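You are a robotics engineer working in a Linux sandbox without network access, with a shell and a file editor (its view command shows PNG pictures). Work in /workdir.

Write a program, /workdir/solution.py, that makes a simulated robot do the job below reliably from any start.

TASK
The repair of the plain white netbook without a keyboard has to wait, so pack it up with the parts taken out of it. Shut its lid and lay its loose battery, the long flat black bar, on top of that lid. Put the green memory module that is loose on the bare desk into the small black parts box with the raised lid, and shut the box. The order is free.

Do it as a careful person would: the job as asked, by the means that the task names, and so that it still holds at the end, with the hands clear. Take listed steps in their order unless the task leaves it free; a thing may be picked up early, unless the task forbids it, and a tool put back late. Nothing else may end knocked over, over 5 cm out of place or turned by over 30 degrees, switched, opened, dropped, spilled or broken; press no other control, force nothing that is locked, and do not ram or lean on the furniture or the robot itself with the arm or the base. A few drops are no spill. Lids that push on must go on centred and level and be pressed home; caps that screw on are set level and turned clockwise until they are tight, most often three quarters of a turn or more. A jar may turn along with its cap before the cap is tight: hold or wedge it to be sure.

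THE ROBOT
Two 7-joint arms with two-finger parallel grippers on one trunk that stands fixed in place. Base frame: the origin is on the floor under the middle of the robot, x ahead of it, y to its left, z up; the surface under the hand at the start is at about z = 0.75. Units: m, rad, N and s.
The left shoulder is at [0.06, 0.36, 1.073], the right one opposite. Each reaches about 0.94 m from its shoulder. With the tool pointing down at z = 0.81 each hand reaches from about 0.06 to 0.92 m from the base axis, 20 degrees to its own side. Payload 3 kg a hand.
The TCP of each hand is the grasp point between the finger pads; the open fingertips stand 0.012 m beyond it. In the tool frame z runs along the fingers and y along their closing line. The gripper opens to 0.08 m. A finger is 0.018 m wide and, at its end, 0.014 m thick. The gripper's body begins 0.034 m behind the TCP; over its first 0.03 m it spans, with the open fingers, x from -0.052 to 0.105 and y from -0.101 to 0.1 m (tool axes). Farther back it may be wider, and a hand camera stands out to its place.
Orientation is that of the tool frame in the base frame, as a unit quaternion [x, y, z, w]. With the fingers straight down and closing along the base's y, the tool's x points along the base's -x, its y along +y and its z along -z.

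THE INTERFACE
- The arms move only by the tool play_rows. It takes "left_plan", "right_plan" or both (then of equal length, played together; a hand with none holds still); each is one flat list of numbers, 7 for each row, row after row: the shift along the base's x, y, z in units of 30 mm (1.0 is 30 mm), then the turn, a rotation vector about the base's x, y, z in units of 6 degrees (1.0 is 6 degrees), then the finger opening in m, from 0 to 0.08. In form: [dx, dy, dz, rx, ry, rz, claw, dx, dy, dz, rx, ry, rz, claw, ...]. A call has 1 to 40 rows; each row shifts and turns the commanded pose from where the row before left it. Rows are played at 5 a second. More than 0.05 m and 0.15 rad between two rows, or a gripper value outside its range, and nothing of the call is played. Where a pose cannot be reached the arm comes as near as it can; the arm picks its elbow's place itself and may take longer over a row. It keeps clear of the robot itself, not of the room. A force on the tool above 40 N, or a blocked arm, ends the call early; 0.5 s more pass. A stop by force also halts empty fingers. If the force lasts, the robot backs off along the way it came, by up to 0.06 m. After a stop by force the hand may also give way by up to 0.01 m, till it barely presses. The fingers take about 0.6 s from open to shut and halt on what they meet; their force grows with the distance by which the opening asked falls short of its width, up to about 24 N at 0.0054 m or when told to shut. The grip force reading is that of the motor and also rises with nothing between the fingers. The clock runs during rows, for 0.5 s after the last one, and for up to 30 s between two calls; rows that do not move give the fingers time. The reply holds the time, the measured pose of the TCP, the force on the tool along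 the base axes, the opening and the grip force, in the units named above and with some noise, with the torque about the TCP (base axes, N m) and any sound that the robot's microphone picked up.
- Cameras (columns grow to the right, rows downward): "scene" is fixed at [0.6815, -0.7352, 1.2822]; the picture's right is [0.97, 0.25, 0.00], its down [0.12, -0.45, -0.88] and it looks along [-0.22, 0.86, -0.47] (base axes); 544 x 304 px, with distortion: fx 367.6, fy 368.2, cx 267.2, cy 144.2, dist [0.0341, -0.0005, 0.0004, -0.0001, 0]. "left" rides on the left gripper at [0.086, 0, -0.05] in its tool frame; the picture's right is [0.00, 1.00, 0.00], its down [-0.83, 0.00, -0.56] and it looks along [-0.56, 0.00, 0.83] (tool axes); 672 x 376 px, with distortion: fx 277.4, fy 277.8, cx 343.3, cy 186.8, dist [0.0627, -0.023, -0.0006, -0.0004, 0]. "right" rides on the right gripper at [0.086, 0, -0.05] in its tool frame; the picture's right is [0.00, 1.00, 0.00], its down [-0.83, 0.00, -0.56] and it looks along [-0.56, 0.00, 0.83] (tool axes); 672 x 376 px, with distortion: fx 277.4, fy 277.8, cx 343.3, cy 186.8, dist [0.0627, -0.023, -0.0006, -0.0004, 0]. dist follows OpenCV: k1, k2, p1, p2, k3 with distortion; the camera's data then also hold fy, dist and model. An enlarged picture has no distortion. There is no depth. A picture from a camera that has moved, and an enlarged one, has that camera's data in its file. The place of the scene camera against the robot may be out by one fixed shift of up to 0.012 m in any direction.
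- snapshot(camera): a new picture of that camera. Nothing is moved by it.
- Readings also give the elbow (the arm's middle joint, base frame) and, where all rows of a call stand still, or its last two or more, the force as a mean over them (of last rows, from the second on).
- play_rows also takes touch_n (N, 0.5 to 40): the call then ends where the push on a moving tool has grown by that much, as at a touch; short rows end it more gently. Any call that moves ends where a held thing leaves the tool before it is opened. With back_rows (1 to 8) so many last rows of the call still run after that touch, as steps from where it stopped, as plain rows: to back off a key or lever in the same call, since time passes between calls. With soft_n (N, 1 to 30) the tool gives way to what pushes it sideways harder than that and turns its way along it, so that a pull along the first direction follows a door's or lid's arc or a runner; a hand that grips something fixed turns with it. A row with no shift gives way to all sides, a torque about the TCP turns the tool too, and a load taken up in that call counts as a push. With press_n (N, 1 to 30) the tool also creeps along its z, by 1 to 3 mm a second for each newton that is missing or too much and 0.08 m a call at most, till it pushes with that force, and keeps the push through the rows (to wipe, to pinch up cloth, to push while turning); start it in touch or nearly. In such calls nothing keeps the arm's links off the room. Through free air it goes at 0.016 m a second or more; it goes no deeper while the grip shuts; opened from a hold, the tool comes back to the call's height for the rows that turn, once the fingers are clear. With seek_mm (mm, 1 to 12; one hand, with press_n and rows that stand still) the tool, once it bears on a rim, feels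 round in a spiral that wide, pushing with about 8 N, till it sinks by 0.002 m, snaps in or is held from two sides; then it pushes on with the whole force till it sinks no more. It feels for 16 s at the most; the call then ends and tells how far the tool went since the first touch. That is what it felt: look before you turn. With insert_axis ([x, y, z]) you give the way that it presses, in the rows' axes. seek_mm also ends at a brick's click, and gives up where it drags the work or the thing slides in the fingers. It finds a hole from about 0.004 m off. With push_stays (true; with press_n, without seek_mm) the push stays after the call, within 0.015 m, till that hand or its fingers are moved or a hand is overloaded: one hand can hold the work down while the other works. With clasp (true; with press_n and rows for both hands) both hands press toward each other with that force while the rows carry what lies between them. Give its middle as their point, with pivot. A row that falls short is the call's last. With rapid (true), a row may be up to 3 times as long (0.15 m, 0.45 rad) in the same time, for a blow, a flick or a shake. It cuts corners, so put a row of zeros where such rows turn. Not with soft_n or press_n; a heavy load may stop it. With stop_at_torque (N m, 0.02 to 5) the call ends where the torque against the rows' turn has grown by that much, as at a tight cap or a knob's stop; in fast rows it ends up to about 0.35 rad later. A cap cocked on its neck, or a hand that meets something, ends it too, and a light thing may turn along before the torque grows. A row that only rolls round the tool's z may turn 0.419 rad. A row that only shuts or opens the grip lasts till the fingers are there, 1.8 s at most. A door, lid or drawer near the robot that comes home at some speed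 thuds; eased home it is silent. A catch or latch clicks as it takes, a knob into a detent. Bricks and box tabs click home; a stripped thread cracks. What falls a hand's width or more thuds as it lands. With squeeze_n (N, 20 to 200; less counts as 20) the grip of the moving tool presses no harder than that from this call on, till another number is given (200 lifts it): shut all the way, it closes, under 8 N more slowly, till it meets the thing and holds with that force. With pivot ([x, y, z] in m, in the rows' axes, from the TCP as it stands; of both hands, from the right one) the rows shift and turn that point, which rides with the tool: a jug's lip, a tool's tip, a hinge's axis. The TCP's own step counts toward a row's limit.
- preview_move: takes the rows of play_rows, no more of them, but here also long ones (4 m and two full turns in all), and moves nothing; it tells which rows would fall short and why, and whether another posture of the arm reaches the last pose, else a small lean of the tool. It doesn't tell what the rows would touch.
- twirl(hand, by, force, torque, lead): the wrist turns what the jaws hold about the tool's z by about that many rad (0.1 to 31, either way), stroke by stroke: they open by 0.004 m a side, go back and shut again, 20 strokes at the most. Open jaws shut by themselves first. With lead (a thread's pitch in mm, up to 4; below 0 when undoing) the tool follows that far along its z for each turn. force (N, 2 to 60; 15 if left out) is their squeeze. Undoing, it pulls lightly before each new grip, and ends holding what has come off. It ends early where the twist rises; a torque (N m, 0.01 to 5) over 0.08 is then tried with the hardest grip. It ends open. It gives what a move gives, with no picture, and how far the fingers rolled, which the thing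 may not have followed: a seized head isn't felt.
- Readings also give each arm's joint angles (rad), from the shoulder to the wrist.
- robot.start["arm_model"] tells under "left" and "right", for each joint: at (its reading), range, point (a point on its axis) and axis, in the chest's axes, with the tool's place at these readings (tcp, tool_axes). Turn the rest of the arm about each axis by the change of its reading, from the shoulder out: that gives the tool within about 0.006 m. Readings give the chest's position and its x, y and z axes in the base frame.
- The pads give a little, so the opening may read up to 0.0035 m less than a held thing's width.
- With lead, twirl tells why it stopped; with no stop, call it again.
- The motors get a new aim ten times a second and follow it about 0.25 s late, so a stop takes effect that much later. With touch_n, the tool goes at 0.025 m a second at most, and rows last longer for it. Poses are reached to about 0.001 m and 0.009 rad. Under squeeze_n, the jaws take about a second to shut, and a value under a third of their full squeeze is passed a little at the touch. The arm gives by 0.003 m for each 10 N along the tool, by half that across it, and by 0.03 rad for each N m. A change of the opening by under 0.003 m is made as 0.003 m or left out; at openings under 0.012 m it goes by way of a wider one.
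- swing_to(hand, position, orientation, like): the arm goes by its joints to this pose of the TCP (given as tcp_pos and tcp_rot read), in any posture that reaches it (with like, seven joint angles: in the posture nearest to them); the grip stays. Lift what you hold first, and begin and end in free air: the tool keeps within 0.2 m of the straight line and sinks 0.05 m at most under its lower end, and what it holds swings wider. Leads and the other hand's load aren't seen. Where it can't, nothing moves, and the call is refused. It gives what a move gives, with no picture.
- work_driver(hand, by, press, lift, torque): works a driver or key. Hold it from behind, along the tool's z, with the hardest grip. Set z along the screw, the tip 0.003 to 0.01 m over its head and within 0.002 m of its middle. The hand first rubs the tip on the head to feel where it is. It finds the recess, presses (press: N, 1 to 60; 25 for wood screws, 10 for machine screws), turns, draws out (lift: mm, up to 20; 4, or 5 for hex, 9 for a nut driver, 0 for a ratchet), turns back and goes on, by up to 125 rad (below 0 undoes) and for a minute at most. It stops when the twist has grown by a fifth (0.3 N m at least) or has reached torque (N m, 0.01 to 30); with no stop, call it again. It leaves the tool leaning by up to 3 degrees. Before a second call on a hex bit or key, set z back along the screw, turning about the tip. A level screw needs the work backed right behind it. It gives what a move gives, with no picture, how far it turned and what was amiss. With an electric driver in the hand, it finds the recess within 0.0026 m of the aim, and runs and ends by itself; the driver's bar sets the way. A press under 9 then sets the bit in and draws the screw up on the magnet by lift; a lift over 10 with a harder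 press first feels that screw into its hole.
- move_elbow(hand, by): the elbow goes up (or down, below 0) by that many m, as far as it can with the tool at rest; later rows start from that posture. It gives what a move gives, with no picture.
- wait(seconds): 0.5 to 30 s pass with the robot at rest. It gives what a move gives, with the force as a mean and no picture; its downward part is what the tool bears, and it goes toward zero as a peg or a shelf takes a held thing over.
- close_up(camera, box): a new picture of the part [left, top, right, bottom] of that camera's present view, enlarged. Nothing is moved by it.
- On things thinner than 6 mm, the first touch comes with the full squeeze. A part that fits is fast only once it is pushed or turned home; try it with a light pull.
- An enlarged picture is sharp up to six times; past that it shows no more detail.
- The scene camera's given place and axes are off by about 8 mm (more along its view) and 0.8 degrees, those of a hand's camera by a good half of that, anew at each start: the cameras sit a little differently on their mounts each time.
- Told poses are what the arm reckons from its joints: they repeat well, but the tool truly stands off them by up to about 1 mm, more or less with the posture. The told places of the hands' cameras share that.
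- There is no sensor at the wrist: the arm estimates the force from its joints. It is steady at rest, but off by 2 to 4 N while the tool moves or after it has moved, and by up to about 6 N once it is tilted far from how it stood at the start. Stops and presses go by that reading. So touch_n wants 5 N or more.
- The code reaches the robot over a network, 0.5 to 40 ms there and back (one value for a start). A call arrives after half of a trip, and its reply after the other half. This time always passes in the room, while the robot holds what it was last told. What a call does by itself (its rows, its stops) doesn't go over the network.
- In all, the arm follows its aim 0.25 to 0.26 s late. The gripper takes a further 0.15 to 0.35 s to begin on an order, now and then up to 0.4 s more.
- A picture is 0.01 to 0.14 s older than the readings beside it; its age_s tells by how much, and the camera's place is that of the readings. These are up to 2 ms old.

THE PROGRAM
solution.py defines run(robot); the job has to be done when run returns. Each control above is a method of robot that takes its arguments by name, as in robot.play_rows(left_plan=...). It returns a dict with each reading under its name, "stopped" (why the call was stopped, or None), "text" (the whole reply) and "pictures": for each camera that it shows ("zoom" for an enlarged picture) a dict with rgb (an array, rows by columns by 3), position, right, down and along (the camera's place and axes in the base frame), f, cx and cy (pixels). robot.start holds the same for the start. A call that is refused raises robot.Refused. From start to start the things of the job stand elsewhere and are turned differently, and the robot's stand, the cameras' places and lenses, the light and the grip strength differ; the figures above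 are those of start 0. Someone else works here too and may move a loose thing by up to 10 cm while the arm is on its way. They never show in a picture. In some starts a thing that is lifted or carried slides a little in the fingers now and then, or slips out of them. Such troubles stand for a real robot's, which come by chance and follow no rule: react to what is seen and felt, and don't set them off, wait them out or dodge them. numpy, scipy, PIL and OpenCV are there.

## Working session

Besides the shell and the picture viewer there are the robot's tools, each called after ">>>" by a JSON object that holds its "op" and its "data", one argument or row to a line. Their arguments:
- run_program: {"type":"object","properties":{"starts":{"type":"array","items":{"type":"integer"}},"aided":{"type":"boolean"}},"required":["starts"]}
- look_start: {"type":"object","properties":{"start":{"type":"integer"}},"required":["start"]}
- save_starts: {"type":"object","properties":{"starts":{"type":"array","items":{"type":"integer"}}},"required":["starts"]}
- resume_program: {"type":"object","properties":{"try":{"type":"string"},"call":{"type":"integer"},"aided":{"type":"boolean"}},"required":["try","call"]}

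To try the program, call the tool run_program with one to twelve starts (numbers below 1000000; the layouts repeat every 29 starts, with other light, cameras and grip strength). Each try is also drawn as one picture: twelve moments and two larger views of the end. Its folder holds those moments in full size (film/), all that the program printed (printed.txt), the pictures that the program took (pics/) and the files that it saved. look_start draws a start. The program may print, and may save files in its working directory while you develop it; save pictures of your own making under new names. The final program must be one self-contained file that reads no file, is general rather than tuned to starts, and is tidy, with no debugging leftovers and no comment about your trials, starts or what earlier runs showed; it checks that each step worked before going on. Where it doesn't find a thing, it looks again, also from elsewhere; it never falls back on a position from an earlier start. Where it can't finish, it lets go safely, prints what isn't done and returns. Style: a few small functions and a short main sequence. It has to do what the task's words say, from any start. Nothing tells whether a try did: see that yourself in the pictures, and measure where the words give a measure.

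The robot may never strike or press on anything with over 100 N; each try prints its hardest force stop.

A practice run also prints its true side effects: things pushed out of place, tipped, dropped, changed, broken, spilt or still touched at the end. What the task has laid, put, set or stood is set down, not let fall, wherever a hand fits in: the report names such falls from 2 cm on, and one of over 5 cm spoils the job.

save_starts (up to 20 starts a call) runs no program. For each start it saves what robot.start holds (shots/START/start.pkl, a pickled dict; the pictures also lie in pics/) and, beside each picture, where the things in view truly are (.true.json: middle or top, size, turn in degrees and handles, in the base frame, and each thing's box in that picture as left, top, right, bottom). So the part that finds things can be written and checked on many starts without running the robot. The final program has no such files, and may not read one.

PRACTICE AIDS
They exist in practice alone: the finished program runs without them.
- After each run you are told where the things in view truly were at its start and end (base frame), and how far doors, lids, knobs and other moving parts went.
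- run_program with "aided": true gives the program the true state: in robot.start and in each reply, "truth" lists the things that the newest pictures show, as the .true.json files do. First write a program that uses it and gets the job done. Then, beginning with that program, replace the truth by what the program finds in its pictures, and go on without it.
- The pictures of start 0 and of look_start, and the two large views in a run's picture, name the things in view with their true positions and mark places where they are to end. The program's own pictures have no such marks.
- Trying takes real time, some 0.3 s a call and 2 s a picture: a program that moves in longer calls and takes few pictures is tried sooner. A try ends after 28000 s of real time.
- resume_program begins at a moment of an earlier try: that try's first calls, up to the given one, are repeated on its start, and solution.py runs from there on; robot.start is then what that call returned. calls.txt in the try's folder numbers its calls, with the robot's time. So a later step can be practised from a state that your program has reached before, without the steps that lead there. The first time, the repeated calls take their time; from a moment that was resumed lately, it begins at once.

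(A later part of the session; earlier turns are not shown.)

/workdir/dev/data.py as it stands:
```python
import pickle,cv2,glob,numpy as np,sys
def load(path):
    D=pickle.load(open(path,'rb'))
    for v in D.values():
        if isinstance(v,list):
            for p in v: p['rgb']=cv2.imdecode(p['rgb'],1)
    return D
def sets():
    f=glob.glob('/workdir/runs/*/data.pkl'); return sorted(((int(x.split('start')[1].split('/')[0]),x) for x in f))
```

```bash
cd /workdir/dev; ls; cat build.sh; wc -l parts/*; cat parts/a_models.py parts/b_vision.py
```

```text
base0.py
build.sh
collect.py
data.py
free.npy
lg.sh
lid.txt
maps.py
mod.txt
mont.py
mounts.pkl
parts
probe.py
sol.py
sub.py
t1.py
t10.py
t11.py
t12.py
t13.py
t14.py
t2.py
t3.py
t4.py
t5.py
t6.py
t7.py
t8.py
t9.py
tab.py
v.py
vis.py
#!/bin/bash
cd /workdir/dev/parts; cat a_*.py b_*.py c_*.py d_*.py e_*.py > ../sol.py
if [ "$1" = clean ]; then cp ../sol.py /workdir/solution.py; else cat ../sol.py z_debug.py > /workdir/solution.py; fi
python3 -c "import ast;ast.parse(open('/workdir/solution.py').read())"; wc -l ../sol.py
  133 parts/a_models.py
  143 parts/b_vision.py
  120 parts/c_arm.py
  115 parts/d_bench.py
  168 parts/e_steps.py
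   50 parts/z_debug.py
  729 total
"""Pack up the plain netbook: shut it, lay its battery on it, and shut its memory module in the box.

A pose is [x, y, z, yaw, lean x, lean y]; a thing's pose ends with the angle of its lid.
Each frame has z up. A lid's hinge runs along x on the +y side; a hand's camera sits on its -x side.
"""

from copy import copy
from functools import cache
from itertools import pairwise, product
from typing import NamedTuple

import cv2
import numpy as np
from scipy.ndimage import binary_opening, maximum_filter, minimum_filter
from scipy.optimize import differential_evolution, least_squares
from scipy.spatial.transform import Rotation

DESK = 0.75
TRAVEL = 0.96  # a TCP this high is clear of everything on the desk
TIP = 0.012  # from the TCP to the fingertips
UP = np.array([0.0, 0.0, 1.0])
CUBE = np.array(list(product((-0.5, 0.5), repeat=3)))


class Setback(Exception):
    """A step did not go as planned."""


class Kind(NamedTuple):
    name: str
    colour: str
    blocks: tuple  # (middle, size) of the body, then of the shut lid
    rim: float  # how far inside and outside its outline the colour is tested
    distance: float  # how high above the desk it is looked at from
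    sure: float  # the evidence in each view from which it counts as found
    heights: tuple = (0,)  # how high above the desk it may rest
    hinge: tuple = ()
    angles: tuple = (0,)  # the lid angles that a search starts from
    top: float = 0  # the height of the shut lid
    latched: bool = False


NETBOOK = Kind("netbook", "white", (((0, 0, 0.022), (0.265, 0.182, 0.006)), ((0, -0.003, 0.03), (0.265, 0.178, 0.003))),
               0.01, 0.38, 42, hinge=(0, 0.086, 0.032), angles=(1.6, 1.8, 2, 2.2, 2.4), top=0.038)
BOX = Kind("parts box", "dark", (((0, 0, 0.018), (0.135, 0.11, 0.022)), ((0, 0, 0.033), (0.134, 0.11, 0.004))),
           0.012, 0.3, 13, hinge=(0, 0.055, 0.031), angles=(1.55, 1.8), top=0.035, latched=True)
BATTERY = Kind("battery", "dark", (((0, 0, 0.009), (0.188, 0.046, 0.018)),), 0.01, 0.28, 14, (0, 0.02, 0.038))
MODULE = Kind("memory module", "green", (((0, 0, 0.001), (0.068, 0.03, 0.002)),), 0.006, 0.26, 6, np.arange(0, 0.13, 0.01))
BOX_FLOOR = 0.007


def ramp(value, zero, one):
    return np.clip((value - zero) / (one - zero), 0, 1)


def barrier(clearance):
    """A cost that rises steeply over the last centimetre of clearance."""
    return 10 * (np.exp(-np.maximum(clearance, 0) / 0.003) - np.minimum(clearance, 0) / 0.003)


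def wrap(angle):
    return (angle + np.pi) % (2 * np.pi) - np.pi


def heading(angle):
    return np.array([np.cos(angle), np.sin(angle), 0])


def frame(pose):
    """The axes of a pose as columns; its -z is tipped toward its lean."""
    return (Rotation.from_rotvec([pose[5], -pose[4], 0]) * Rotation.from_rotvec(pose[3] * UP)).as_matrix()


def posed(points, pose):
    return points @ frame(pose).T + pose[:3]


def raised(pose, by):
    return np.r_[pose[:3] + by, pose[3:]]


def filled(middle, size, step=0.014):
    """Points all through a block."""
    return np.stack(np.meshgrid(*[np.linspace(-s / 2, s / 2, int(s / step + 1.9)) for s in size]), -1).reshape(-1, 3) + middle


def fingers(opening):
    """Points all through each of the two tapered fingers, in the hand's frame."""
    x, y, z = np.array(list(product((-0.009, 0, 0.009), (0, 0.5, 1), np.linspace(0, 0.046, 4)))).T
    finger = np.c_[x, opening / 2 + y * (0.014 + 0.26 * z), z - TIP]
    return [finger, finger * (1, -1, 1)]


HAND = np.vstack([filled((0, 0, 0.04), (0.066, 0.204, 0.012)), filled((-0.026, 0, 0.047), (0.157, 0.05, 0.026)),
                  filled((0, 0, 0.1), (0.1, 0.204, 0))[::2], filled((0, 0, 0.15), (0.18, 0.18, 0))[::2]])


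class Thing:
    """A kind of thing at a pose, with the origin and axes of its body and of its lid."""

    def __init__(self, kind, pose):
        self.kind, self.pose = kind, np.array(pose, float)
        self.at, self.axes, self.angle = self.pose[:3], frame(pose), pose[6]
        frames = [(self.at, self.axes)]
        if kind.hinge:
            lid = self.axes @ Rotation.from_rotvec([-self.angle, 0, 0]).as_matrix()
            frames.append((self.at + (self.axes - lid) @ kind.hinge, lid))
        self.blocks = [(origin + axes @ middle, axes, np.array(size))
                       for (origin, axes), (middle, size) in zip(frames, kind.blocks)]

    def opened(self, angle):
        return Thing(self.kind, [*self.pose[:6], angle])

    def corners(self):
        return [middle + CUBE * size @ axes.T for middle, axes, size in self.blocks]

    def points(self, step):
        return np.vstack([middle + filled(0, size, step) @ axes.T for middle, axes, size in self.blocks])

    def gap(self, points):
        """Each point's distance from the thing."""
        beyond = np.array([abs((points - middle) @ axes) - size / 2 for middle, axes, size in self.blocks])
        return np.linalg.norm(beyond.clip(0), axis=-1).min(axis=0)

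    def margins(self, points):
        """How far each point lies within the body's outline, seen from above."""
        middle, axes, size = self.blocks[0]
        return (size / 2 - abs((points - middle) @ axes))[:, :2].min(axis=1)

    def holds(self, other):
        return self.margins(other.corners()[0]).min() > 0



def colour_maps(rgb):
    """How far each pixel is wood, white, green or dark, judged against the desk's own colour."""
    image = cv2.GaussianBlur(rgb.astype(np.float32), (0, 0), 0.8)
    yellow = image[..., :2].min(axis=2) - image[..., 2]
    desk = np.median(image[yellow >= 0.7 * np.percentile(yellow, 98)], axis=0)
    r, g, b = np.moveaxis(image / desk * np.float32([0.72, 0.54, 0.25]) + 0.01, 2, 0)
    wood = ramp(b / g, 0.8, 0.65) * ramp(g / r, 0.5, 0.6) * ramp(g / r, 1, 0.9) * ramp(r, 0.18, 0.28)
    white = ramp(b, 0.3, 0.55) * (1 - wood)
    green = ramp(r / g, 0.95, 0.65) * ramp(b / g, 1.1, 0.9) * ramp(g, 0.06, 0.12)
    outlines, _ = cv2.findContours(np.uint8(green > 0.4), cv2.RETR_EXTERNAL, cv2.CHAIN_APPROX_SIMPLE)
    for outline in outlines:
        cv2.fillConvexPoly(green, cv2.convexHull(outline), 1)
    dark = np.clip(1 - wood - white - green, 0, 1)
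    return {"wood": wood, "bare": minimum_filter(wood, 9), "white": white, "green": green, "dark": dark}


class View:
    """A hand camera's picture as undistorted colour maps."""

    def __init__(self, camera, picture):
        self.camera, self.eye = camera, np.array(picture["position"])
        self.axes = np.array([picture["right"], picture["down"], picture["along"]]).T
        self.focal, self.centre = np.array([picture["f"], picture["fy"]]), np.array([picture["cx"], picture["cy"]])
        lens = np.c_[np.diag([*self.focal, 0])[:, :2], [*self.centre, 1]], np.array(picture["dist"], float)
        self.maps = {name: cv2.undistort(m, *lens) for name, m in colour_maps(picture["rgb"]).items()}
        self.seen = cv2.erode(cv2.undistort(np.ones_like(self.maps["wood"]), *lens), np.ones((5, 5)))

    def without(self, blocks, border):
        """The view without what lies behind the blocks, and so many pixels round them."""
        view = copy(self)
        view.seen = self.seen.copy()
        for points in blocks:
            hull = cv2.convexHull(np.int32(self.project(points)))
            cv2.polylines(cv2.fillConvexPoly(view.seen, hull, 0), [hull], True, 0, 2 * border)
        return view

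    def project(self, points, mount=np.zeros(6)):
        """Pixels of points, for a camera that is shifted and turned on its mount by that much."""
        local = ((points - self.eye) @ self.axes - mount[:3]) @ Rotation.from_rotvec(mount[3:]).as_matrix()
        return local[..., :2] / np.maximum(local[..., 2:], 0.01) * self.focal + self.centre

    def read(self, colour, pixels):
        value, seen = (cv2.remap(m, np.float32(pixels), None, cv2.INTER_LINEAR) for m in (self.maps[colour], self.seen))
        return value * seen, seen


def probes(thing, grow):
    """Points round the edge of each block, that far outside it."""
    ring = np.array([p for a in (-0.5, 0.5) for b in np.linspace(-0.4, 0.4, 5) for p in ((a, b, 0), (b, a, 0))])
    return np.vstack([middle + ring * (size + 2 * grow) @ axes.T for middle, axes, size in thing.blocks])


def guesses(views, kind, centre, radius):
    """The few poses at which the views show the kind's colour inside its outline and not outside."""
    cell = kind.rim / 2 + 0.001
    pad, n = int(0.3 / cell), int(2 * radius / cell)
    ticks = np.arange(-pad, n + pad) * cell - radius
    grid = np.stack(np.meshgrid(centre[0] + ticks, centre[1] + ticks, 0, indexing="ij"), -1)[:, :, 0]

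    @cache
    def layer(level):
        colour, seen = np.sum([v.read(kind.colour, v.project(grid + UP * level * cell)) for v in views], axis=0)
        return (colour - seen / 2) / (seen + 0.5)

    def total(points):
        return sum(layer(k)[pad + i:pad + i + n, pad + j:pad + j + n] for i, j, k in np.int32(np.rint(points / cell)))

    found, best = [], []
    for height, angle, yaw in product(kind.heights, kind.angles, np.radians(range(0, 360 if kind.hinge else 180, 6))):
        pose = np.array([0, 0, DESK + height, yaw, 0, 0, angle])
        thing = Thing(kind, pose)
        score = total(probes(thing, -kind.rim)) - total(probes(thing, kind.rim))
        pose[:2] = grid[pad:, pad:][np.unravel_index(score.argmax(), score.shape)][:2]
        found.append((score.max() * (1 - height), pose))
    for _, pose in sorted(found, key=lambda f: -f[0]):
        if all(np.linalg.norm(pose[:2] - p[:2]) > 0.03 or abs(wrap(pose - p))[3:].max() > 0.5 for p in best):
            best.append(pose)
    return best[:14]


def outline(pixels):
    """Points round the blocks with these corner pixels: each one's mix of the corners, and its outward normal."""
    blocks, unit, found = np.float32(pixels).reshape(-1, 8, 2), np.eye(len(pixels)), []
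    for index, block in enumerate(blocks):
        hull = 8 * index + cv2.convexHull(block, returnPoints=False)[:, 0]
        others = [cv2.convexHull(other) for other in np.delete(blocks, index, axis=0)]
        for a, b in zip(hull, np.roll(hull, -1)):
            side = pixels[b] - pixels[a]
            length = np.linalg.norm(side)
            for t in np.linspace(0.1, 0.9, min(int(length / 7), 20)):
                if all(cv2.pointPolygonTest(o, tuple(pixels[a] + t * side), True) < 6 * index - 3 for o in others):
                    found.append([*(unit[a] * (1 - t) + unit[b] * t), side[1] / length, -side[0] / length])
    return np.hsplit(np.array(found or [[*unit[0], 0, 0]]), [-2])


def edges(view, mount, thing, reach):
    """The seen points of the thing's outline, the pixel of the nearest edge for each, and whether that is strong."""
    mixes, normals = outline(view.project(np.vstack(thing.corners()), mount))
    steps = np.arange(-reach - 2, reach + 2.1, 0.5)
    line = view.project(mixes @ np.vstack(thing.corners()), mount)[:, None] + steps[:, None] * normals[:, None]
    value, seen = view.read(thing.kind.colour, line)
    drop = (value[:, :-8] + value[:, 2:-6] - value[:, 6:-2] - value[:, 8:]) / 2
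    best = (drop * (1 - 0.3 * (steps[4:-4] / reach) ** 2)).argmax(axis=1)
    rows = np.flatnonzero(seen.min(axis=1) > 0.9)
    return mixes[rows], normals[rows], line[rows, best[rows] + 4], drop[rows, best[rows]] > 0.35


class Fit(NamedTuple):
    evidence: float  # points of the outline that lie on an edge, less those that do not
    thing: Thing


def fit(views, kind, guess):
    """Pull a guess, and the cameras' mounts with it, onto the edges."""
    spread = np.array([0.05, 0.05, 0.02 if kind.heights[-1] else 0.002, 0.5, 0.015, 0.015, 0.3] + 2 * ([0.003] * 3 + [0.005] * 3))

    def unpack(x):
        return Thing(kind, guess + (x * spread)[:7]), dict(zip(("left", "right"), (x * spread)[7:].reshape(2, 6)))

    def misses(x, soft):
        thing, mounts = unpack(x)
        corners = np.vstack(thing.corners())
        miss = np.concatenate([((v.project(mix @ corners, mounts[v.camera]) - edge) * normal).sum(axis=1)[strong]
                               for v, (mix, normal, edge, strong) in zip(views, matches)])
        return np.r_[2 * x, np.sign(miss) * np.sqrt(np.log1p((miss / soft) ** 2)) * soft]

    x = np.zeros(len(spread))
    for reach in (14, 9, 5, 3, 2):
        thing, mounts = unpack(x)
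        matches = [edges(v, mounts[v.camera], thing, reach) for v in views]
        x = least_squares(misses, x, args=[reach / 3], max_nfev=8).x
    strong = np.concatenate([match[3] for match in matches])
    return Fit(strong.sum() - (~strong).sum() - x @ x, unpack(x)[0])


def find(views, kind, centre, radius):
    """The best fit of the kind to the views within that distance of the centre."""
    fits = [fit(views, kind, guess) for guess in guesses(views, kind, centre, radius)]
    fits = [f for f in fits if f.thing.angle > min(kind.angles) - 0.6]
    return max(fits, key=lambda f: f.evidence, default=Fit(0, None))
```

```bash
cd /workdir/dev; cat parts/c_arm.py parts/d_bench.py
```

```text
class Arm:
    """One arm: what it reaches, how it moves, and what it holds."""

    def __init__(self, robot, name):
        self.robot, self.name, self.reply = robot, name, robot.start
        self.shoulder = np.add(robot.start["chest position"], robot.start["arm_model"][name]["point"][1])
        self.side = np.sign(self.shoulder[1])
        self.opening, self.load, self.taken_at, self.clicked = 0.08, [], None, False

    def bearing(self, point):
        return np.arctan2(*(point[:2] - self.shoulder[:2])[::-1])

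    def easy_yaw(self, point):
        """The middle of the wrist's range of yaw at that point."""
        return self.bearing(point) - self.side * np.pi / 4

    def unwrapped(self, pose):
        pose = np.array(pose, float)
        pose[3] = self.easy_yaw(pose) + wrap(pose[3] - self.easy_yaw(pose))
        return pose

    def pose(self):
        axes = Rotation.from_quat(self.reply[f"{self.name}_tcp_rot"]).as_matrix() * (-1, 1, -1)
        lean = -axes[:2, 2] / np.sinc(np.arccos(min(1, axes[2, 2])) / np.pi)
        ahead = axes[:, 0] @ frame([0, 0, 0, 0, *lean])
        return self.unwrapped([*self.reply[f"{self.name}_tcp_pos"], np.arctan2(ahead[1], ahead[0]), *lean])

    def width(self):
        return self.reply[f"{self.name}_opening"]

    def spare(self, pose):
        """How much farther the arm could stretch at that pose, and how much more it could fold."""
        up = frame(pose)[:, 2]
        wrist = pose[:3] + 0.207 * up - self.shoulder
        across = np.sqrt(wrist @ wrist - (wrist @ up) ** 2)
        return 0.719 - np.hypot(wrist @ up, across - 0.088), across - 0.29

    def strain(self, pose):
        """A cost for being near the end of the reach or of the wrist's range, and for leaning."""
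        return barrier(min(self.spare(pose))) + (wrap(pose[3] - self.easy_yaw(pose)) / 2.7) ** 16 + 4 * pose[4:] @ pose[4:]

    def play(self, goals, step, **how):
        """Go through the goals in straight lines. Gives the reason for a stop, or None."""
        path = [self.pose()]
        for goal in map(self.unwrapped, goals):
            change = goal - path[-1]
            count = max(np.linalg.norm(change[:3]) / step, (abs(change[3]) + np.linalg.norm(change[4:])) / 0.14)
            path += list(np.linspace(path[-1], goal, int(count) + 2)[1:])
        rows = [[*(b - a)[:3] / 0.03, *Rotation.from_matrix(frame(b) @ frame(a).T).as_rotvec(degrees=True) / 6, self.opening]
                for a, b in zip(path, path[1:] + path[-1:])]
        for first in range(0, len(rows), 40):
            self.reply = self.robot.play_rows(**{f"{self.name}_plan": np.ravel(rows[first:first + 40]).tolist()}, **how)
            self.clicked |= "click" in self.reply["text"]
            if "left the tool" in self.reply["text"]:
                self.load = []
                raise Setback(f"the {self.name} hand lost what it held")
            if self.reply["stopped"]:
                return self.reply["stopped"]
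        return None

    def move(self, *goals, step=0.04, **how):
        if stopped := self.play(goals, step, **how):
            raise Setback(f"the {self.name} arm stopped: {stopped}")
        if np.linalg.norm(self.pose()[:3] - goals[-1][:3]) > 0.01:
            raise Setback(f"the {self.name} arm fell short")

    def touch(self, goal, force):
        """Go down to the goal, or somewhat beyond it, until something bears the hand. Gives how far above it that is."""
        self.play([raised(goal, 0.012 * UP)], 0.01, touch_n=force)
        for push in (force, force + 4):
            if not self.play([raised(goal, -0.03 * UP)], 0.0012, touch_n=push):
                raise Setback(f"the {self.name} hand touched nothing")
        return self.pose()[2] - goal[2]

    def set_fingers(self, opening):
        self.opening = opening
        self.play([], 1)
        self.play([self.pose()] * 3, 1)

    def release(self):
        """Open the fingers a little round the load and rise from it."""
        self.set_fingers(self.width() + 0.012)
        self.load = []
        self.move(raised(self.pose(), 0.04 * UP), step=0.01)

    def rise(self):
        pose = self.pose()
        if pose[2] < TRAVEL - 0.02:
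            self.move(raised(pose, (TRAVEL - pose[2]) * UP), step=0.025)

    def park(self):
        """Go aside, and take up the posture of the start again."""
        goal = np.array([0.38, 0.52 * self.side, 1.1, 0, 0, 0])
        if np.linalg.norm(self.pose()[:3] - goal[:3]) > 0.02:
            self.rise()
            self.play([goal], 0.04)
            self.reply = self.robot.swing_to(hand=self.name, position=goal[:3].tolist(), orientation=[0, 1, 0, 0],
                                             like=self.robot.start[f"{self.name}_joint angles"])

    def view(self):
        return View(self.name, self.robot.snapshot(camera=self.name)["pictures"][self.name])

    def look(self, spot, turn, height):
        """View a spot of the desk at a slant, from as near to the wanted side as the arm reaches."""
        yaw = self.easy_yaw(spot) + turn
        eye = np.array([*spot, DESK + height]) - 0.4 * height * heading(yaw)
        for _ in range(200):
            lean = np.arctan2((spot - eye[:2]) @ heading(yaw)[:2], height) - 0.5
            pose = np.r_[eye, yaw, lean * heading(yaw)[:2]]
            pose[:3] -= frame(pose) @ (-0.086, 0, 0.05)
            stretch, fold = self.spare(pose)
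            if min(stretch, fold) > 0.01:
                break
            eye += 0.005 * np.sign(stretch - fold) * heading(self.bearing(pose))
        self.rise()
        self.opening = 0.08
        self.play([raised(pose, max(0, TRAVEL - pose[2]) * UP)], 0.04)
        return self.view().without([posed(finger, self.pose()) for finger in fingers(0.08)], 24)


class Bench:
    """Both arms, and what their cameras have shown of the desk."""

    CELL = 0.005
    GRID = np.stack(np.meshgrid(np.arange(0.1, 1.15, CELL), np.arange(-0.6, 0.6, CELL), DESK, indexing="ij"), -1)[:, :, 0]
    LEVELS = np.arange(0.005, 0.13, 0.01)

    def __init__(self, robot):
        self.arms = [Arm(robot, "left"), Arm(robot, "right")]
        self.known, self.blocked, self.rings, self.overview = {}, [], [], []
        self.free, self.heights = np.zeros((len(self.LEVELS), *self.GRID.shape[:2])), None

    def use(self, arm):
        for other in self.arms:
            if other is not arm:
                other.park()
        return arm

    def ring(self, spot, height, turns=(2.1, 0, -2.1)):
        """Views from round a spot, by the arms that are near it. They are kept until something is handled."""
        for centre, how, views in self.rings:
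            if np.linalg.norm(centre - spot) < 0.07 and how == turns:
                return views
        near = [np.linalg.norm(spot - arm.shoulder[:2]) for arm in self.arms]
        views = [self.use(arm).look(spot, arm.side * turn, height)
                 for arm, distance in zip(self.arms, near) if distance < min(near) + 0.14 for turn in turns]
        for view, (index, level) in product(views, enumerate(self.LEVELS)):
            pixels = view.project(self.GRID + level * UP)
            self.free[index] += view.read("bare", pixels)[0] + 0.6 * (level > NETBOOK.top) * view.read("white", pixels)[0]
        self.rings.append((spot, turns, views))
        return views

    def spots(self, kind):
        """Where to look for a thing: where it was last seen, then where views of the whole desk suggest."""
        if kind.name in self.known:
            yield self.known[kind.name].at[:2]
            if kind.hinge:
                return
        for ahead, turns in ((0.6, (2, 0, -2)), (0.45, (1.3, -1.3)), (0.75, (2.3, 0.8, -0.8, -2.3))):
            if kind.name in self.known or not self.overview or ahead != 0.6:
                self.overview = [view for side in (0.16, -0.16) for view in self.ring(np.array([ahead, side]), 0.45, turns)]
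            best = find(self.overview, kind, (0.6, 0), 0.48)
            if best.evidence > 0:
                yield best.thing.at[:2]

    def locate(self, *kinds):
        """Look closely until the thing is found as one of these kinds, the likelier ones first."""
        lids = [thing.corners()[1] for thing in self.known.values() if thing.angle > 1 and not kinds[0].hinge]
        for spot in self.spots(kinds[0]):
            for turns, extra in (((2.1, 0, -2.1), 0), ((1.6, -0.5, -2.3), 0.08)):
                views = [view.without(lids, 2) for view in self.ring(spot, kinds[0].distance + extra, turns)]
                for kind in kinds:
                    best = find(views, kind, spot, 0.13)
                    if best.evidence > kind.sure * len(views):
                        self.known[kind.name] = best.thing
                        return best.thing
        raise Setback(f"the {kinds[0].name} was not found")

    def approach(self, arm, pose, opening):
        """Bring a hand down from above to a pose near its work."""
        self.use(arm).rise()
        arm.opening, self.rings = opening, []
        arm.move(raised(pose, max(0, TRAVEL - pose[2]) * UP))
        arm.move(pose, step=0.01, touch_n=9)

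    def cells(self, points):
        return np.int32((points - self.GRID[0, 0])[:, :2] / self.CELL + 0.5).clip(0, np.array(self.GRID.shape[:2]) - 1)

    def map_heights(self, *ignored):
        """Work out how high things may stand on the desk, without the ignored ones."""
        hull = cv2.convexHull(np.int32(np.argwhere(minimum_filter(self.free[0], 7).T > 1.5)))
        solid = (self.free < 0.9) & (cv2.fillConvexPoly(np.zeros(self.GRID.shape[:2]), hull, 1) > 0)
        for k in range(1, len(solid)):
            solid[k] = binary_opening(solid[k] & maximum_filter(solid[k - 1], 3), np.ones((1 + k // 2, 1 + k // 2)))
        heights = DESK + 0.01 * solid.sum(axis=0)
        for thing in self.known.values():
            points, cover = thing.points(0.004), np.zeros_like(heights)
            np.maximum.at(cover, tuple(self.cells(points).T), points[:, 2])
            heights[maximum_filter(cover, 7 if thing.kind.hinge else 5) > 0] = DESK
            heights = np.maximum(heights, cover * (thing not in ignored))
        self.heights = maximum_filter(heights, 3)

    def depth(self, points):
        return self.heights[tuple(self.cells(points).T)] - points[:, 2]

    def crowding(self, points):
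        under = (self.depth(points) + 0.005).clip(0)
        return 40 * under.max() + 600 * under.mean()

    def cost(self, arm, pose, thing):
        """How awkward a pose is: for the arm, among the clutter, near that thing, and near where a hand was stopped."""
        hand = posed(HAND, pose)
        apart = [np.linalg.norm([*(pose - old)[:2], 0.03 * np.sin(pose[3] - old[3])]) for old in self.blocked]
        return arm.strain(pose) + self.crowding(hand) + barrier(thing.gap(hand)).sum() + 4 * ramp(np.array(apart), 0.015, 0).sum()

    def route(self, arm, via, goal):
        """Cost and poses for taking the load by way of one pose to above another, as low as the desk allows."""
        points = np.vstack([HAND, *fingers(arm.width()), *arm.load])
        poses = np.vstack([np.linspace(a, b, 14) for a, b in pairwise([arm.pose(), via, goal])])
        needed = [pose[2] + self.depth(posed(points, pose)).max() for pose in poses]
        poses[:, 2] = maximum_filter(needed, 3) + 0.013 + np.ptp(arm.load[0][:, 2]) / 2
        near_goal = np.linalg.norm((poses - goal)[:, :2], axis=1) < 0.09
        length = np.linalg.norm(np.diff(poses[:, :3], axis=0), axis=1).sum()
        return 100 * poses[near_goal, 2].max() + 3 * length + max(map(arm.strain, poses)), poses

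    def carry(self, arm, goal):
        """Take the load to just above the goal, and come in to it low."""
        self.map_heights()
        goal = arm.unwrapped(goal)
        vias = [goal] + [raised(goal, 0.13 * heading(angle)) for angle in np.radians(range(0, 360, 15))]
        _, poses = min((self.route(arm, via, goal) for via in vias), key=lambda r: r[0])
        arm.move(poses[0], step=0.012)
        arm.move(*poses[1:], step=0.03)
```

```bash
cd /workdir/dev; cat parts/e_steps.py parts/z_debug.py; cat t13.py; cat lg.sh
```

```text
def cheapest(plan, limits):
    """The arguments, within plus and minus the limits, at which the plan (cost, ...) costs least."""
    return differential_evolution(lambda x: plan(*x)[0], [(-limit, limit) for limit in limits],
                                  maxiter=40, popsize=14, tol=0, seed=0, polish=False).x


def behind_lid(thing, along, turn, clear=0):
    """The pose, turned as given, whose shut fingers lie against the back of the lid near its edge."""
    (middle, axes, size), hand = thing.blocks[1], frame([0, 0, 0, *turn])
    up, outward = hand[:, 2], -axes[:, 1]
    back = np.cross(up, thing.axes[:, 0])
    edge = middle + axes @ (along, -size[1] / 2, thing.kind.top - thing.kind.blocks[1][0][2])
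    tip = edge - 0.022 * (up if outward @ back > 0 else outward)
    return np.r_[tip + (abs(back @ hand) @ (0.009, 0.016, 0) + clear) * back + TIP * up, turn]


def resting(pose, points, height):
    """The pose at which the lowest of the hand's points is that high above the desk."""
    return raised(pose, (DESK + height - posed(points, pose)[:, 2].min()) * UP)


def plan_shutting(bench, arm, thing):
    """Cost, arm, the poses that get behind the lid and sweep it down, and the pose that presses it home."""
    stages = [thing.opened(angle) for angle in np.linspace(max(thing.angle, 0.25), 0.25, 13)]
    wider = thing.opened(stages[0].angle + 0.016 / thing.blocks[1][2][1])

    def plan(along, yaw, *leans, every=4):
        yaw += arm.easy_yaw(thing.at)
        turns = np.linspace([yaw, *leans[:2]], [yaw, *leans[2:]], len(stages))
        entry = behind_lid(wider, along, turns[0], 0.008)
        sweep = [behind_lid(stage, along, turn) for stage, turn in zip(stages[::every], turns[::every])]
        press = resting(np.r_[thing.at + along * thing.axes[:, 0], turns[-1]], np.vstack(fingers(0)), thing.kind.top)
        states = [stages[0], *stages[::every], thing.opened(0)]
        cost = max(bench.cost(arm, pose, state) for pose, state in zip([entry, *sweep, press], states))
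        cost += arm.strain(raised(entry, 0.06 * frame(entry)[:, 2])) + arm.strain(press)
        return cost + 100 * along ** 2 + np.cos(yaw - thing.pose[3]) ** 2, arm, entry, sweep, press

    return plan(*cheapest(plan, (0.042, 2.8, 0.6, 0.6, 0.4, 0.4)), every=1)


def shut(bench, kind):
    """Push a lid down from behind with shut fingers, press it home, and feel that it lies level."""
    thing = bench.locate(kind, kind._replace(angles=(0, 0.5, 1)))
    bench.map_heights(thing)
    _, arm, entry, sweep, press = min((plan_shutting(bench, arm, thing) for arm in bench.arms), key=lambda p: p[0])
    bench.approach(arm, raised(entry, 0.06 * frame(entry)[:, 2]), 0)
    arm.move(entry, step=0.004, touch_n=9)
    arm.move(*sweep, step=0.004, touch_n=14)
    lifted = raised(sweep[-1], 0.008 * UP)
    arm.move(lifted, raised(press, (lifted[2] - press[2]) * UP), touch_n=9)
    if abs(arm.touch(press, 12)) > 0.006 or kind.latched and not any(each.clicked for each in bench.arms):
        raise Setback(f"the {kind.name}'s lid is not home")
    bench.known[kind.name] = thing.opened(0)


def plan_grip(bench, arm, thing, offset, holder):
    """Cost, pose, opening and the load in the hand's frame for a grip across the thing, that far from its middle."""
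    (middle, size), options = thing.kind.blocks[0], []
    for yaw, pitch, left, right in product(thing.pose[3] + np.array([0, np.pi]), (0, -0.25, 0.25), *2 * [(0.012, 0.004)]):
        level = np.r_[thing.at[:2], max(thing.at[2], DESK), yaw, 0, 0]
        pose = np.r_[level[:4], pitch * heading(yaw)[:2]]
        pose[:3] = posed(np.array([-offset, (left - right) / 2, 0.009 * abs(pitch)]), level) + TIP * frame(pose)[:, 2]
        load = (posed(filled(middle, size) + (0, (left - right) / 2, -size[2] / 6), level) - pose[:3]) @ frame(pose)
        points = posed(np.vstack(fingers(size[1] + left + right)), pose)
        off_the_rim = max(holder.margins(points).min(), -holder.margins(points).max())
        cost = bench.cost(arm, pose, holder) + bench.crowding(points) + barrier(off_the_rim - 0.003)
        options.append((cost + 30 * abs(offset) + 8 * abs(pitch) - 60 * (left + right), pose, size[1] + left + right, load))
    return min(options, key=lambda o: o[0])


def plan_drop(bench, arm, grip, load, holder, height):
    """Cost and pose for setting the load down well within the holder's outline."""
    points = np.vstack([load, *fingers(np.ptp(load[:, 1]) + 0.012)])

    def plan(x, y, yaw, *lean):
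        pose = resting(np.r_[holder.at + (x, y, 0), arm.easy_yaw(holder.at) + yaw, lean], points, height)
        cost = bench.cost(arm, pose, holder) + barrier(holder.margins(posed(points, pose)).min() - 0.009)
        laid = posed(load, pose)
        cost += 80 * laid[:, 2].std() + 200 * np.sum((laid.mean(axis=0) - holder.at)[:2] ** 2)
        return cost + 0.1 * abs(pose[3] - arm.unwrapped(grip)[3]) - 10 * holder.margins(laid).min(), pose

    return plan(*cheapest(plan, (0.06, 0.06, 2.8, 0.4, 0.4)))


def plan_transfers(bench, thing, holder, height):
    """For each arm and place of the grip: the costs of grip and drop, arm, grip pose, opening, load, drop pose."""
    bench.map_heights(thing, holder)
    for arm, offset in product(bench.arms, np.array([0, -1, 1, -2, 2]) * min(thing.kind.blocks[0][1][0] / 7, 0.018)):
        grip_cost, grip, opening, load = plan_grip(bench, arm, thing, offset, holder)
        drop_cost, drop = plan_drop(bench, arm, grip, load, holder, height)
        yield (grip_cost, drop_cost), arm, grip, opening, load, drop


def end_shift(arm, load, colour):
    """How far the load's end on the camera's side is from where it should be; 0 where that end is out of view."""
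    end, along = load[load[:, 0].argmin()], np.arange(-0.075, 0.01, 0.002)
    view, line = arm.view(), posed(np.array([(x, 0, end[2]) for x in along]), arm.pose())
    return along[np.argmax(view.read(colour, view.project(line[None]))[0] > 0.5)] - end[0] if end[0] > -0.06 else 0


def pick(bench, arm, kind, grip, opening, load):
    """Feel down beside the thing to what it lies on, and grip it."""
    _, width, thickness = kind.blocks[0][1]
    bench.approach(arm, raised(grip, 0.07 * UP), opening)
    if arm.touch(grip, 6) > 0.012:
        raise Setback(f"a finger came down on something near the {kind.name}")
    arm.move(raised(arm.pose(), thickness / 6 * UP))
    arm.set_fingers(0)
    if abs(arm.width() - width) > 0.005 or abs(end_shift(arm, load, kind.colour)) > 0.014:
        arm.release()
        raise Setback(f"the {kind.name} is not in the fingers as planned")
    arm.load, arm.taken_at = [load], arm.pose()


def stow(bench, kind, holder_kind, height):
    """Set a thing down at that height within the holder's outline, and see that it lies there."""
    holder, thing = bench.locate(holder_kind), bench.locate(kind)
    costs, arm, grip, opening, load, drop = min(plan_transfers(bench, thing, holder, height), key=lambda p: sum(p[0]))
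    if holder.holds(thing) and costs[0] > 8:
        print(f"The {kind.name} has slipped into its place, where no hand gets at it.")
        return
    pick(bench, arm, kind, grip, opening, load)
    try:
        bench.carry(arm, drop)
        if arm.touch(drop, 6) > 0.016:
            raise Setback(f"something is in the way of the {kind.name}")
    finally:
        bench.known[kind.name] = Thing(kind, [*arm.pose()[:2], DESK, drop[3], 0, 0, 0])
    arm.release()
    if not bench.locate(holder_kind).holds(bench.locate(kind)):
        raise Setback(f"the {kind.name} does not lie where it should")


def recover(bench):
    """Put back whatever a hand still holds, and lift the hands clear."""
    for arm in bench.arms:
        if arm.load:
            bench.carry(arm, arm.taken_at)
            arm.touch(arm.taken_at, 6)
            arm.release()
        arm.rise()


def attempt(bench, step, *arguments):
    """Try a step a few times. Tells whether it worked."""
    for _ in range(8):
        try:
            recover(bench)
            step(bench, *arguments)
            return True
        except Setback as setback:
            print("Setback:", setback)
            bench.blocked += [arm.pose() for arm in bench.arms if arm.pose()[2] < TRAVEL - 0.02]
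    return False


def run(robot):
    bench = Bench(robot)
    jobs = ([("shut the netbook", shut, NETBOOK),
             ("lay the battery on its lid", stow, BATTERY, NETBOOK._replace(angles=(0,)), NETBOOK.top)],
            [("put the memory module into the box", stow, MODULE, BOX, BOX_FLOOR),
             ("shut the box", shut, BOX)])
    for steps in jobs:
        while steps and attempt(bench, *steps[0][1:]):
            steps.pop(0)
        for name, *_ in steps:
            print("Not done:", name)
    attempt(bench, lambda bench: bench.use(None))


import time, pickle
np.set_printoptions(precision=3, suppress=True, linewidth=200)
_log = open("log.txt", "w", buffering=1)
_T0 = time.time()
def _say(*a): print(f"{time.time()-_T0:5.0f}", *a, file=_log)
def _wrap(owner, name, show):
    f = owner[name] if isinstance(owner, dict) else getattr(owner, name)
    def g(*a, **k):
        r = f(*a, **k); show(r, *a, **k); return r
    if isinstance(owner, dict): owner[name] = g
    else: setattr(owner, name, g)
_G = globals()
_wrap(_G, "find", lambda r, v, k, c, rad: _say("find", k.name, len(v), "views r", rad, "->", round(r.evidence), r.thing and r.thing.pose))
_wrap(_G, "plan_shutting", lambda r, *a: _say("plan_shut", r[1].name, round(r[0], 2), "entry", r[2], "press", r[4]))
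_wrap(_G, "plan_grip", lambda r, b, a, t, o, *x: _say("plan_grip", a.name, o, round(r[0], 2), r[1], r[2]))
_wrap(_G, "plan_drop", lambda r, b, a, g, l, h, *x: _say("   plan_drop", round(r[0], 2), r[1], "gap %.3f margin %.3f spare %.3f" % (h.gap(posed(HAND, r[1])).min(), h.margins(posed(l, r[1])).min(), a.spare(r[1])[0])))
_play = Arm.play
def _played(s, goals, step, **how):
    had = bool(s.load); r = "SLIP"
    try: r = _play(s, goals, step, **how); return r
    finally:
        short = "SHORT " + s.reply["text"].split("out of reach")[1][:150] if "out of reach" in s.reply["text"] else ""
        if r or how or had or short or not goals:
            _say("play", s.name, "t", s.reply["t"], how, "at", s.pose(), "F", s.reply[s.name + "_force"], "open", s.width(), r and r[:70], "CLICK" * ("click" in s.reply["text"]), "THUD" * ("thud" in s.reply["text"]) + short)
Arm.play = _played
_wrap(_G, "end_shift", lambda r, *a: _say("end_shift %.3f" % r))
_VIEWS = []
_vinit = View.__init__
def _vi(s, camera, picture):
    _vinit(s, camera, picture); p = dict(picture); p["rgb"] = cv2.imencode(".png", p["rgb"])[1]
    _VIEWS.append([camera, p, []]); _say("view", len(_VIEWS) - 1, camera, s.eye)
View.__init__ = _vi
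def _seen(r, arm): _VIEWS[-1][2] = [posed(block, arm.pose()) for block in fingers(arm.width())]
_wrap(Arm, "view", _seen)
_print = print
_run = run
def run(robot):
    global print
    def print(*a, **k):
        _print(*a, **k)
        if "file" not in k: _say("PRINT", *a)
    try: _run(robot)
    finally: pickle.dump(_VIEWS, open("views.pkl", "wb")); _say("end")
_MAPS = []
def _mapped(r, s, *ig):
    if ig: _MAPS.append(np.uint8((s.heights - DESK) * 1000)); pickle.dump(_MAPS, open("maps.pkl", "wb"))
_wrap(Bench, "map_heights", _mapped)
_wrap(_G, "pick", lambda r, b, a, k, g, o, l: _say("picked", a.name, "offset %.3f opening %.3f pitch %.2f" % (l[:, 0].mean(), o, np.hypot(*g[4:]))))
# offline planner check over all layouts with a carved relief
from data import *; import time
exec(open('sol.py').read()); np.set_printoptions(precision=3,suppress=True,linewidth=200)
L=[(.734,-.015,65),(.811,.061,3),(.803,-.073,138),(.749,-.025,51),(.784,.034,39),(.738,-.014,-67),(.783,-.054,92),(.831,.012,173),(.848,-.02,45),(.828,-.008,-9),(.817,-.021,-127),(.783,.002,4),(.777,-.043,-84),(.81,-.024,60),(.799,-.022,97),(.763,-.036,94),(.782,.006,-2),(.784,.017,98),(.84,-.063,165),(.825,-.045,21),(.795,.04,-170),(.845,-.001,-11),(.835,-.056,-10),(.731,-.017,101),(.805,-.005,4),(.748,-.056,-175),(.837,-.055,-132),(.81,-.062,157),(.769,-.024,42)]
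SH={1:(0,.05),4:(0,.05),17:(0,.05),7:(.05,.05),20:(.05,.05),8:(.05,0),9:(.1,0),21:(.1,0),22:(.1,0)}
class R: start=pickle.load(open(glob.glob('/workdir/shots/0/start.pkl')[0],'rb'))
def mkview(p,o=.08):
    Rm=Rotation.from_quat(p['quat']).as_matrix()*[-1,1,-1]
    return View(p['hand'],p).without([p['tcp']+b@Rm.T for b in fingers(o)],24)
def carved():
    B=Bench(R); D=load(dict(sets())[101])
    for v in [mkview(p) for t in('over','net','bat','box','mod') for p in D[t]]:
        for i,l in enumerate(B.LEVELS):
            px=v.project(B.GRID+l*UP); B.free[i]+=v.read('bare',px)[0]+.6*(l>.038)*v.read('white',px)[0]
    x,y=B.GRID[...,0],B.GRID[...,1]
    B.free[:,(x>.66)&(x<.95)&(y>-.17)&(y<.07)]=5
    B.free[:,(x>.27)&(x<.53)&(y>.12)&(y<.4)]=5
    B.free[:,(x>.3)&(x<.38)&(y>-.2)&(y<-.1)]=5
    return B.free
try: FREE=np.load('free.npy')
except OSError: FREE=carved(); np.save('free.npy',FREE)
def bench(n):
    B=Bench(R); s=np.array(SH.get(n,(0,0))); B.free=np.roll(FREE,np.int32(np.rint(s/.005)),(1,2))
    T=lambda k,x,y,yaw,a=0,s=s: Thing(k,[x+s[0],y+s[1],DESK,np.radians(yaw),0,0,a])
    B.known={'netbook':T(NETBOOK,.32,.202,-61),'battery':T(BATTERY,.55,-.225,0),'memory module':T(MODULE,.34,-.15,-90),'parts box':T(BOX,*L[n],1.55 if n==17 else 1.75,(0,0))}
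    return B
def mod(B,n,tag='',name='memory module',hn='parts box',z=BOX_FLOOR):
    t,h=B.known[name],B.known[hn]
    c,arm,grip,op,load,drop=min(plan_transfers(B,t,h,z),key=lambda p:sum(p[0])); under=B.depth(posed(HAND,drop)).max()
    arm.pose=lambda: arm.unwrapped(grip); arm.width=lambda: .03; arm.load=[load]; P=[]; arm.move=lambda *g,**k: P.extend(g); t0=time.time(); B.carry(arm,drop)
    Ls=[posed(load,p) for p in P]; over=max(l[:,2].mean() for l in Ls if h.margins(l).max()>-.01)-DESK-z
    print(f'{n:2d}{tag} mod {sum(c):5.2f} {c[0]:.1f} {arm.name:5s} off {load[:,0].mean():.3f} op {op:.3f} pitch {np.hypot(*grip[4:]):.2f} gap {h.gap(posed(HAND,drop)).min():.3f} under {under:.3f} margin {h.margins(posed(load,drop)).min():.3f} spare {arm.spare(drop)[0]:.3f} dyaw {wrap(drop[3]-arm.easy_yaw(drop)):.2f} lean {np.hypot(*drop[4:]):.2f} fall {posed(load,drop)[:,2].mean()-DESK-z:.3f} | over {over:.3f} top {max(l[:,2].mean() for l in Ls)-DESK:.3f} pathgap {min(h.gap(posed(HAND,p)).min() for p in P):.3f} via {np.degrees(np.arctan2(*(P[14]-drop)[1::-1])):.0f} {time.time()-t0:.1f}s',flush=True)
def lid(B,n,name='parts box'):
    h=B.known[name]; B.map_heights(h); d=B.depth
    c,arm,entry,sweep,press=min((plan_shutting(B,a,h) for a in B.arms),key=lambda p:p[0])
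    st=[h.opened(a) for a in np.linspace(h.angle,.25,13)]
    print(f'{n:2d} lid {c:5.2f} {arm.name:5s} gap {min(s.gap(posed(HAND,p)).min() for s,p in zip(st,sweep)):.3f} under {max(d(posed(HAND,p)).max() for p in sweep+[entry,press]):.3f} spare {min(arm.spare(p)[0] for p in sweep+[entry]):.3f} dyaw {wrap(entry[3]-arm.easy_yaw(entry)):.2f} rel {np.degrees(wrap(entry[3]-h.pose[3])):.0f} lean {np.hypot(*entry[4:]):.2f} along {(press[:3]-h.at)@h.axes[:,0]:.3f}',flush=True)
if __name__=='__main__':
  for n in range(29):
    t0=time.time(); B=bench(n); {'mod':mod,'lid':lid}[sys.argv[1]](B,n)
  print(time.time()-t0)
#!/bin/bash
grep -v " view \|plan_grip\|plan_drop\|plan_shut" /workdir/runs/*_start$1/log.txt | grep -v "} at .* None  $" | sed 's/stopped in row \([0-9]*\) ([a-z]* hand): the force on the tool.\{0,25\}/TOUCH\1/; s/{.touch_n.: \([0-9]*\)}/tn\1/; s/  */ /g; s/memory //; s/parts //' | cut -c1-${2:-170}
```

```bash
cd /workdir/dev; ./build.sh
```

```text
679 ../sol.py
```

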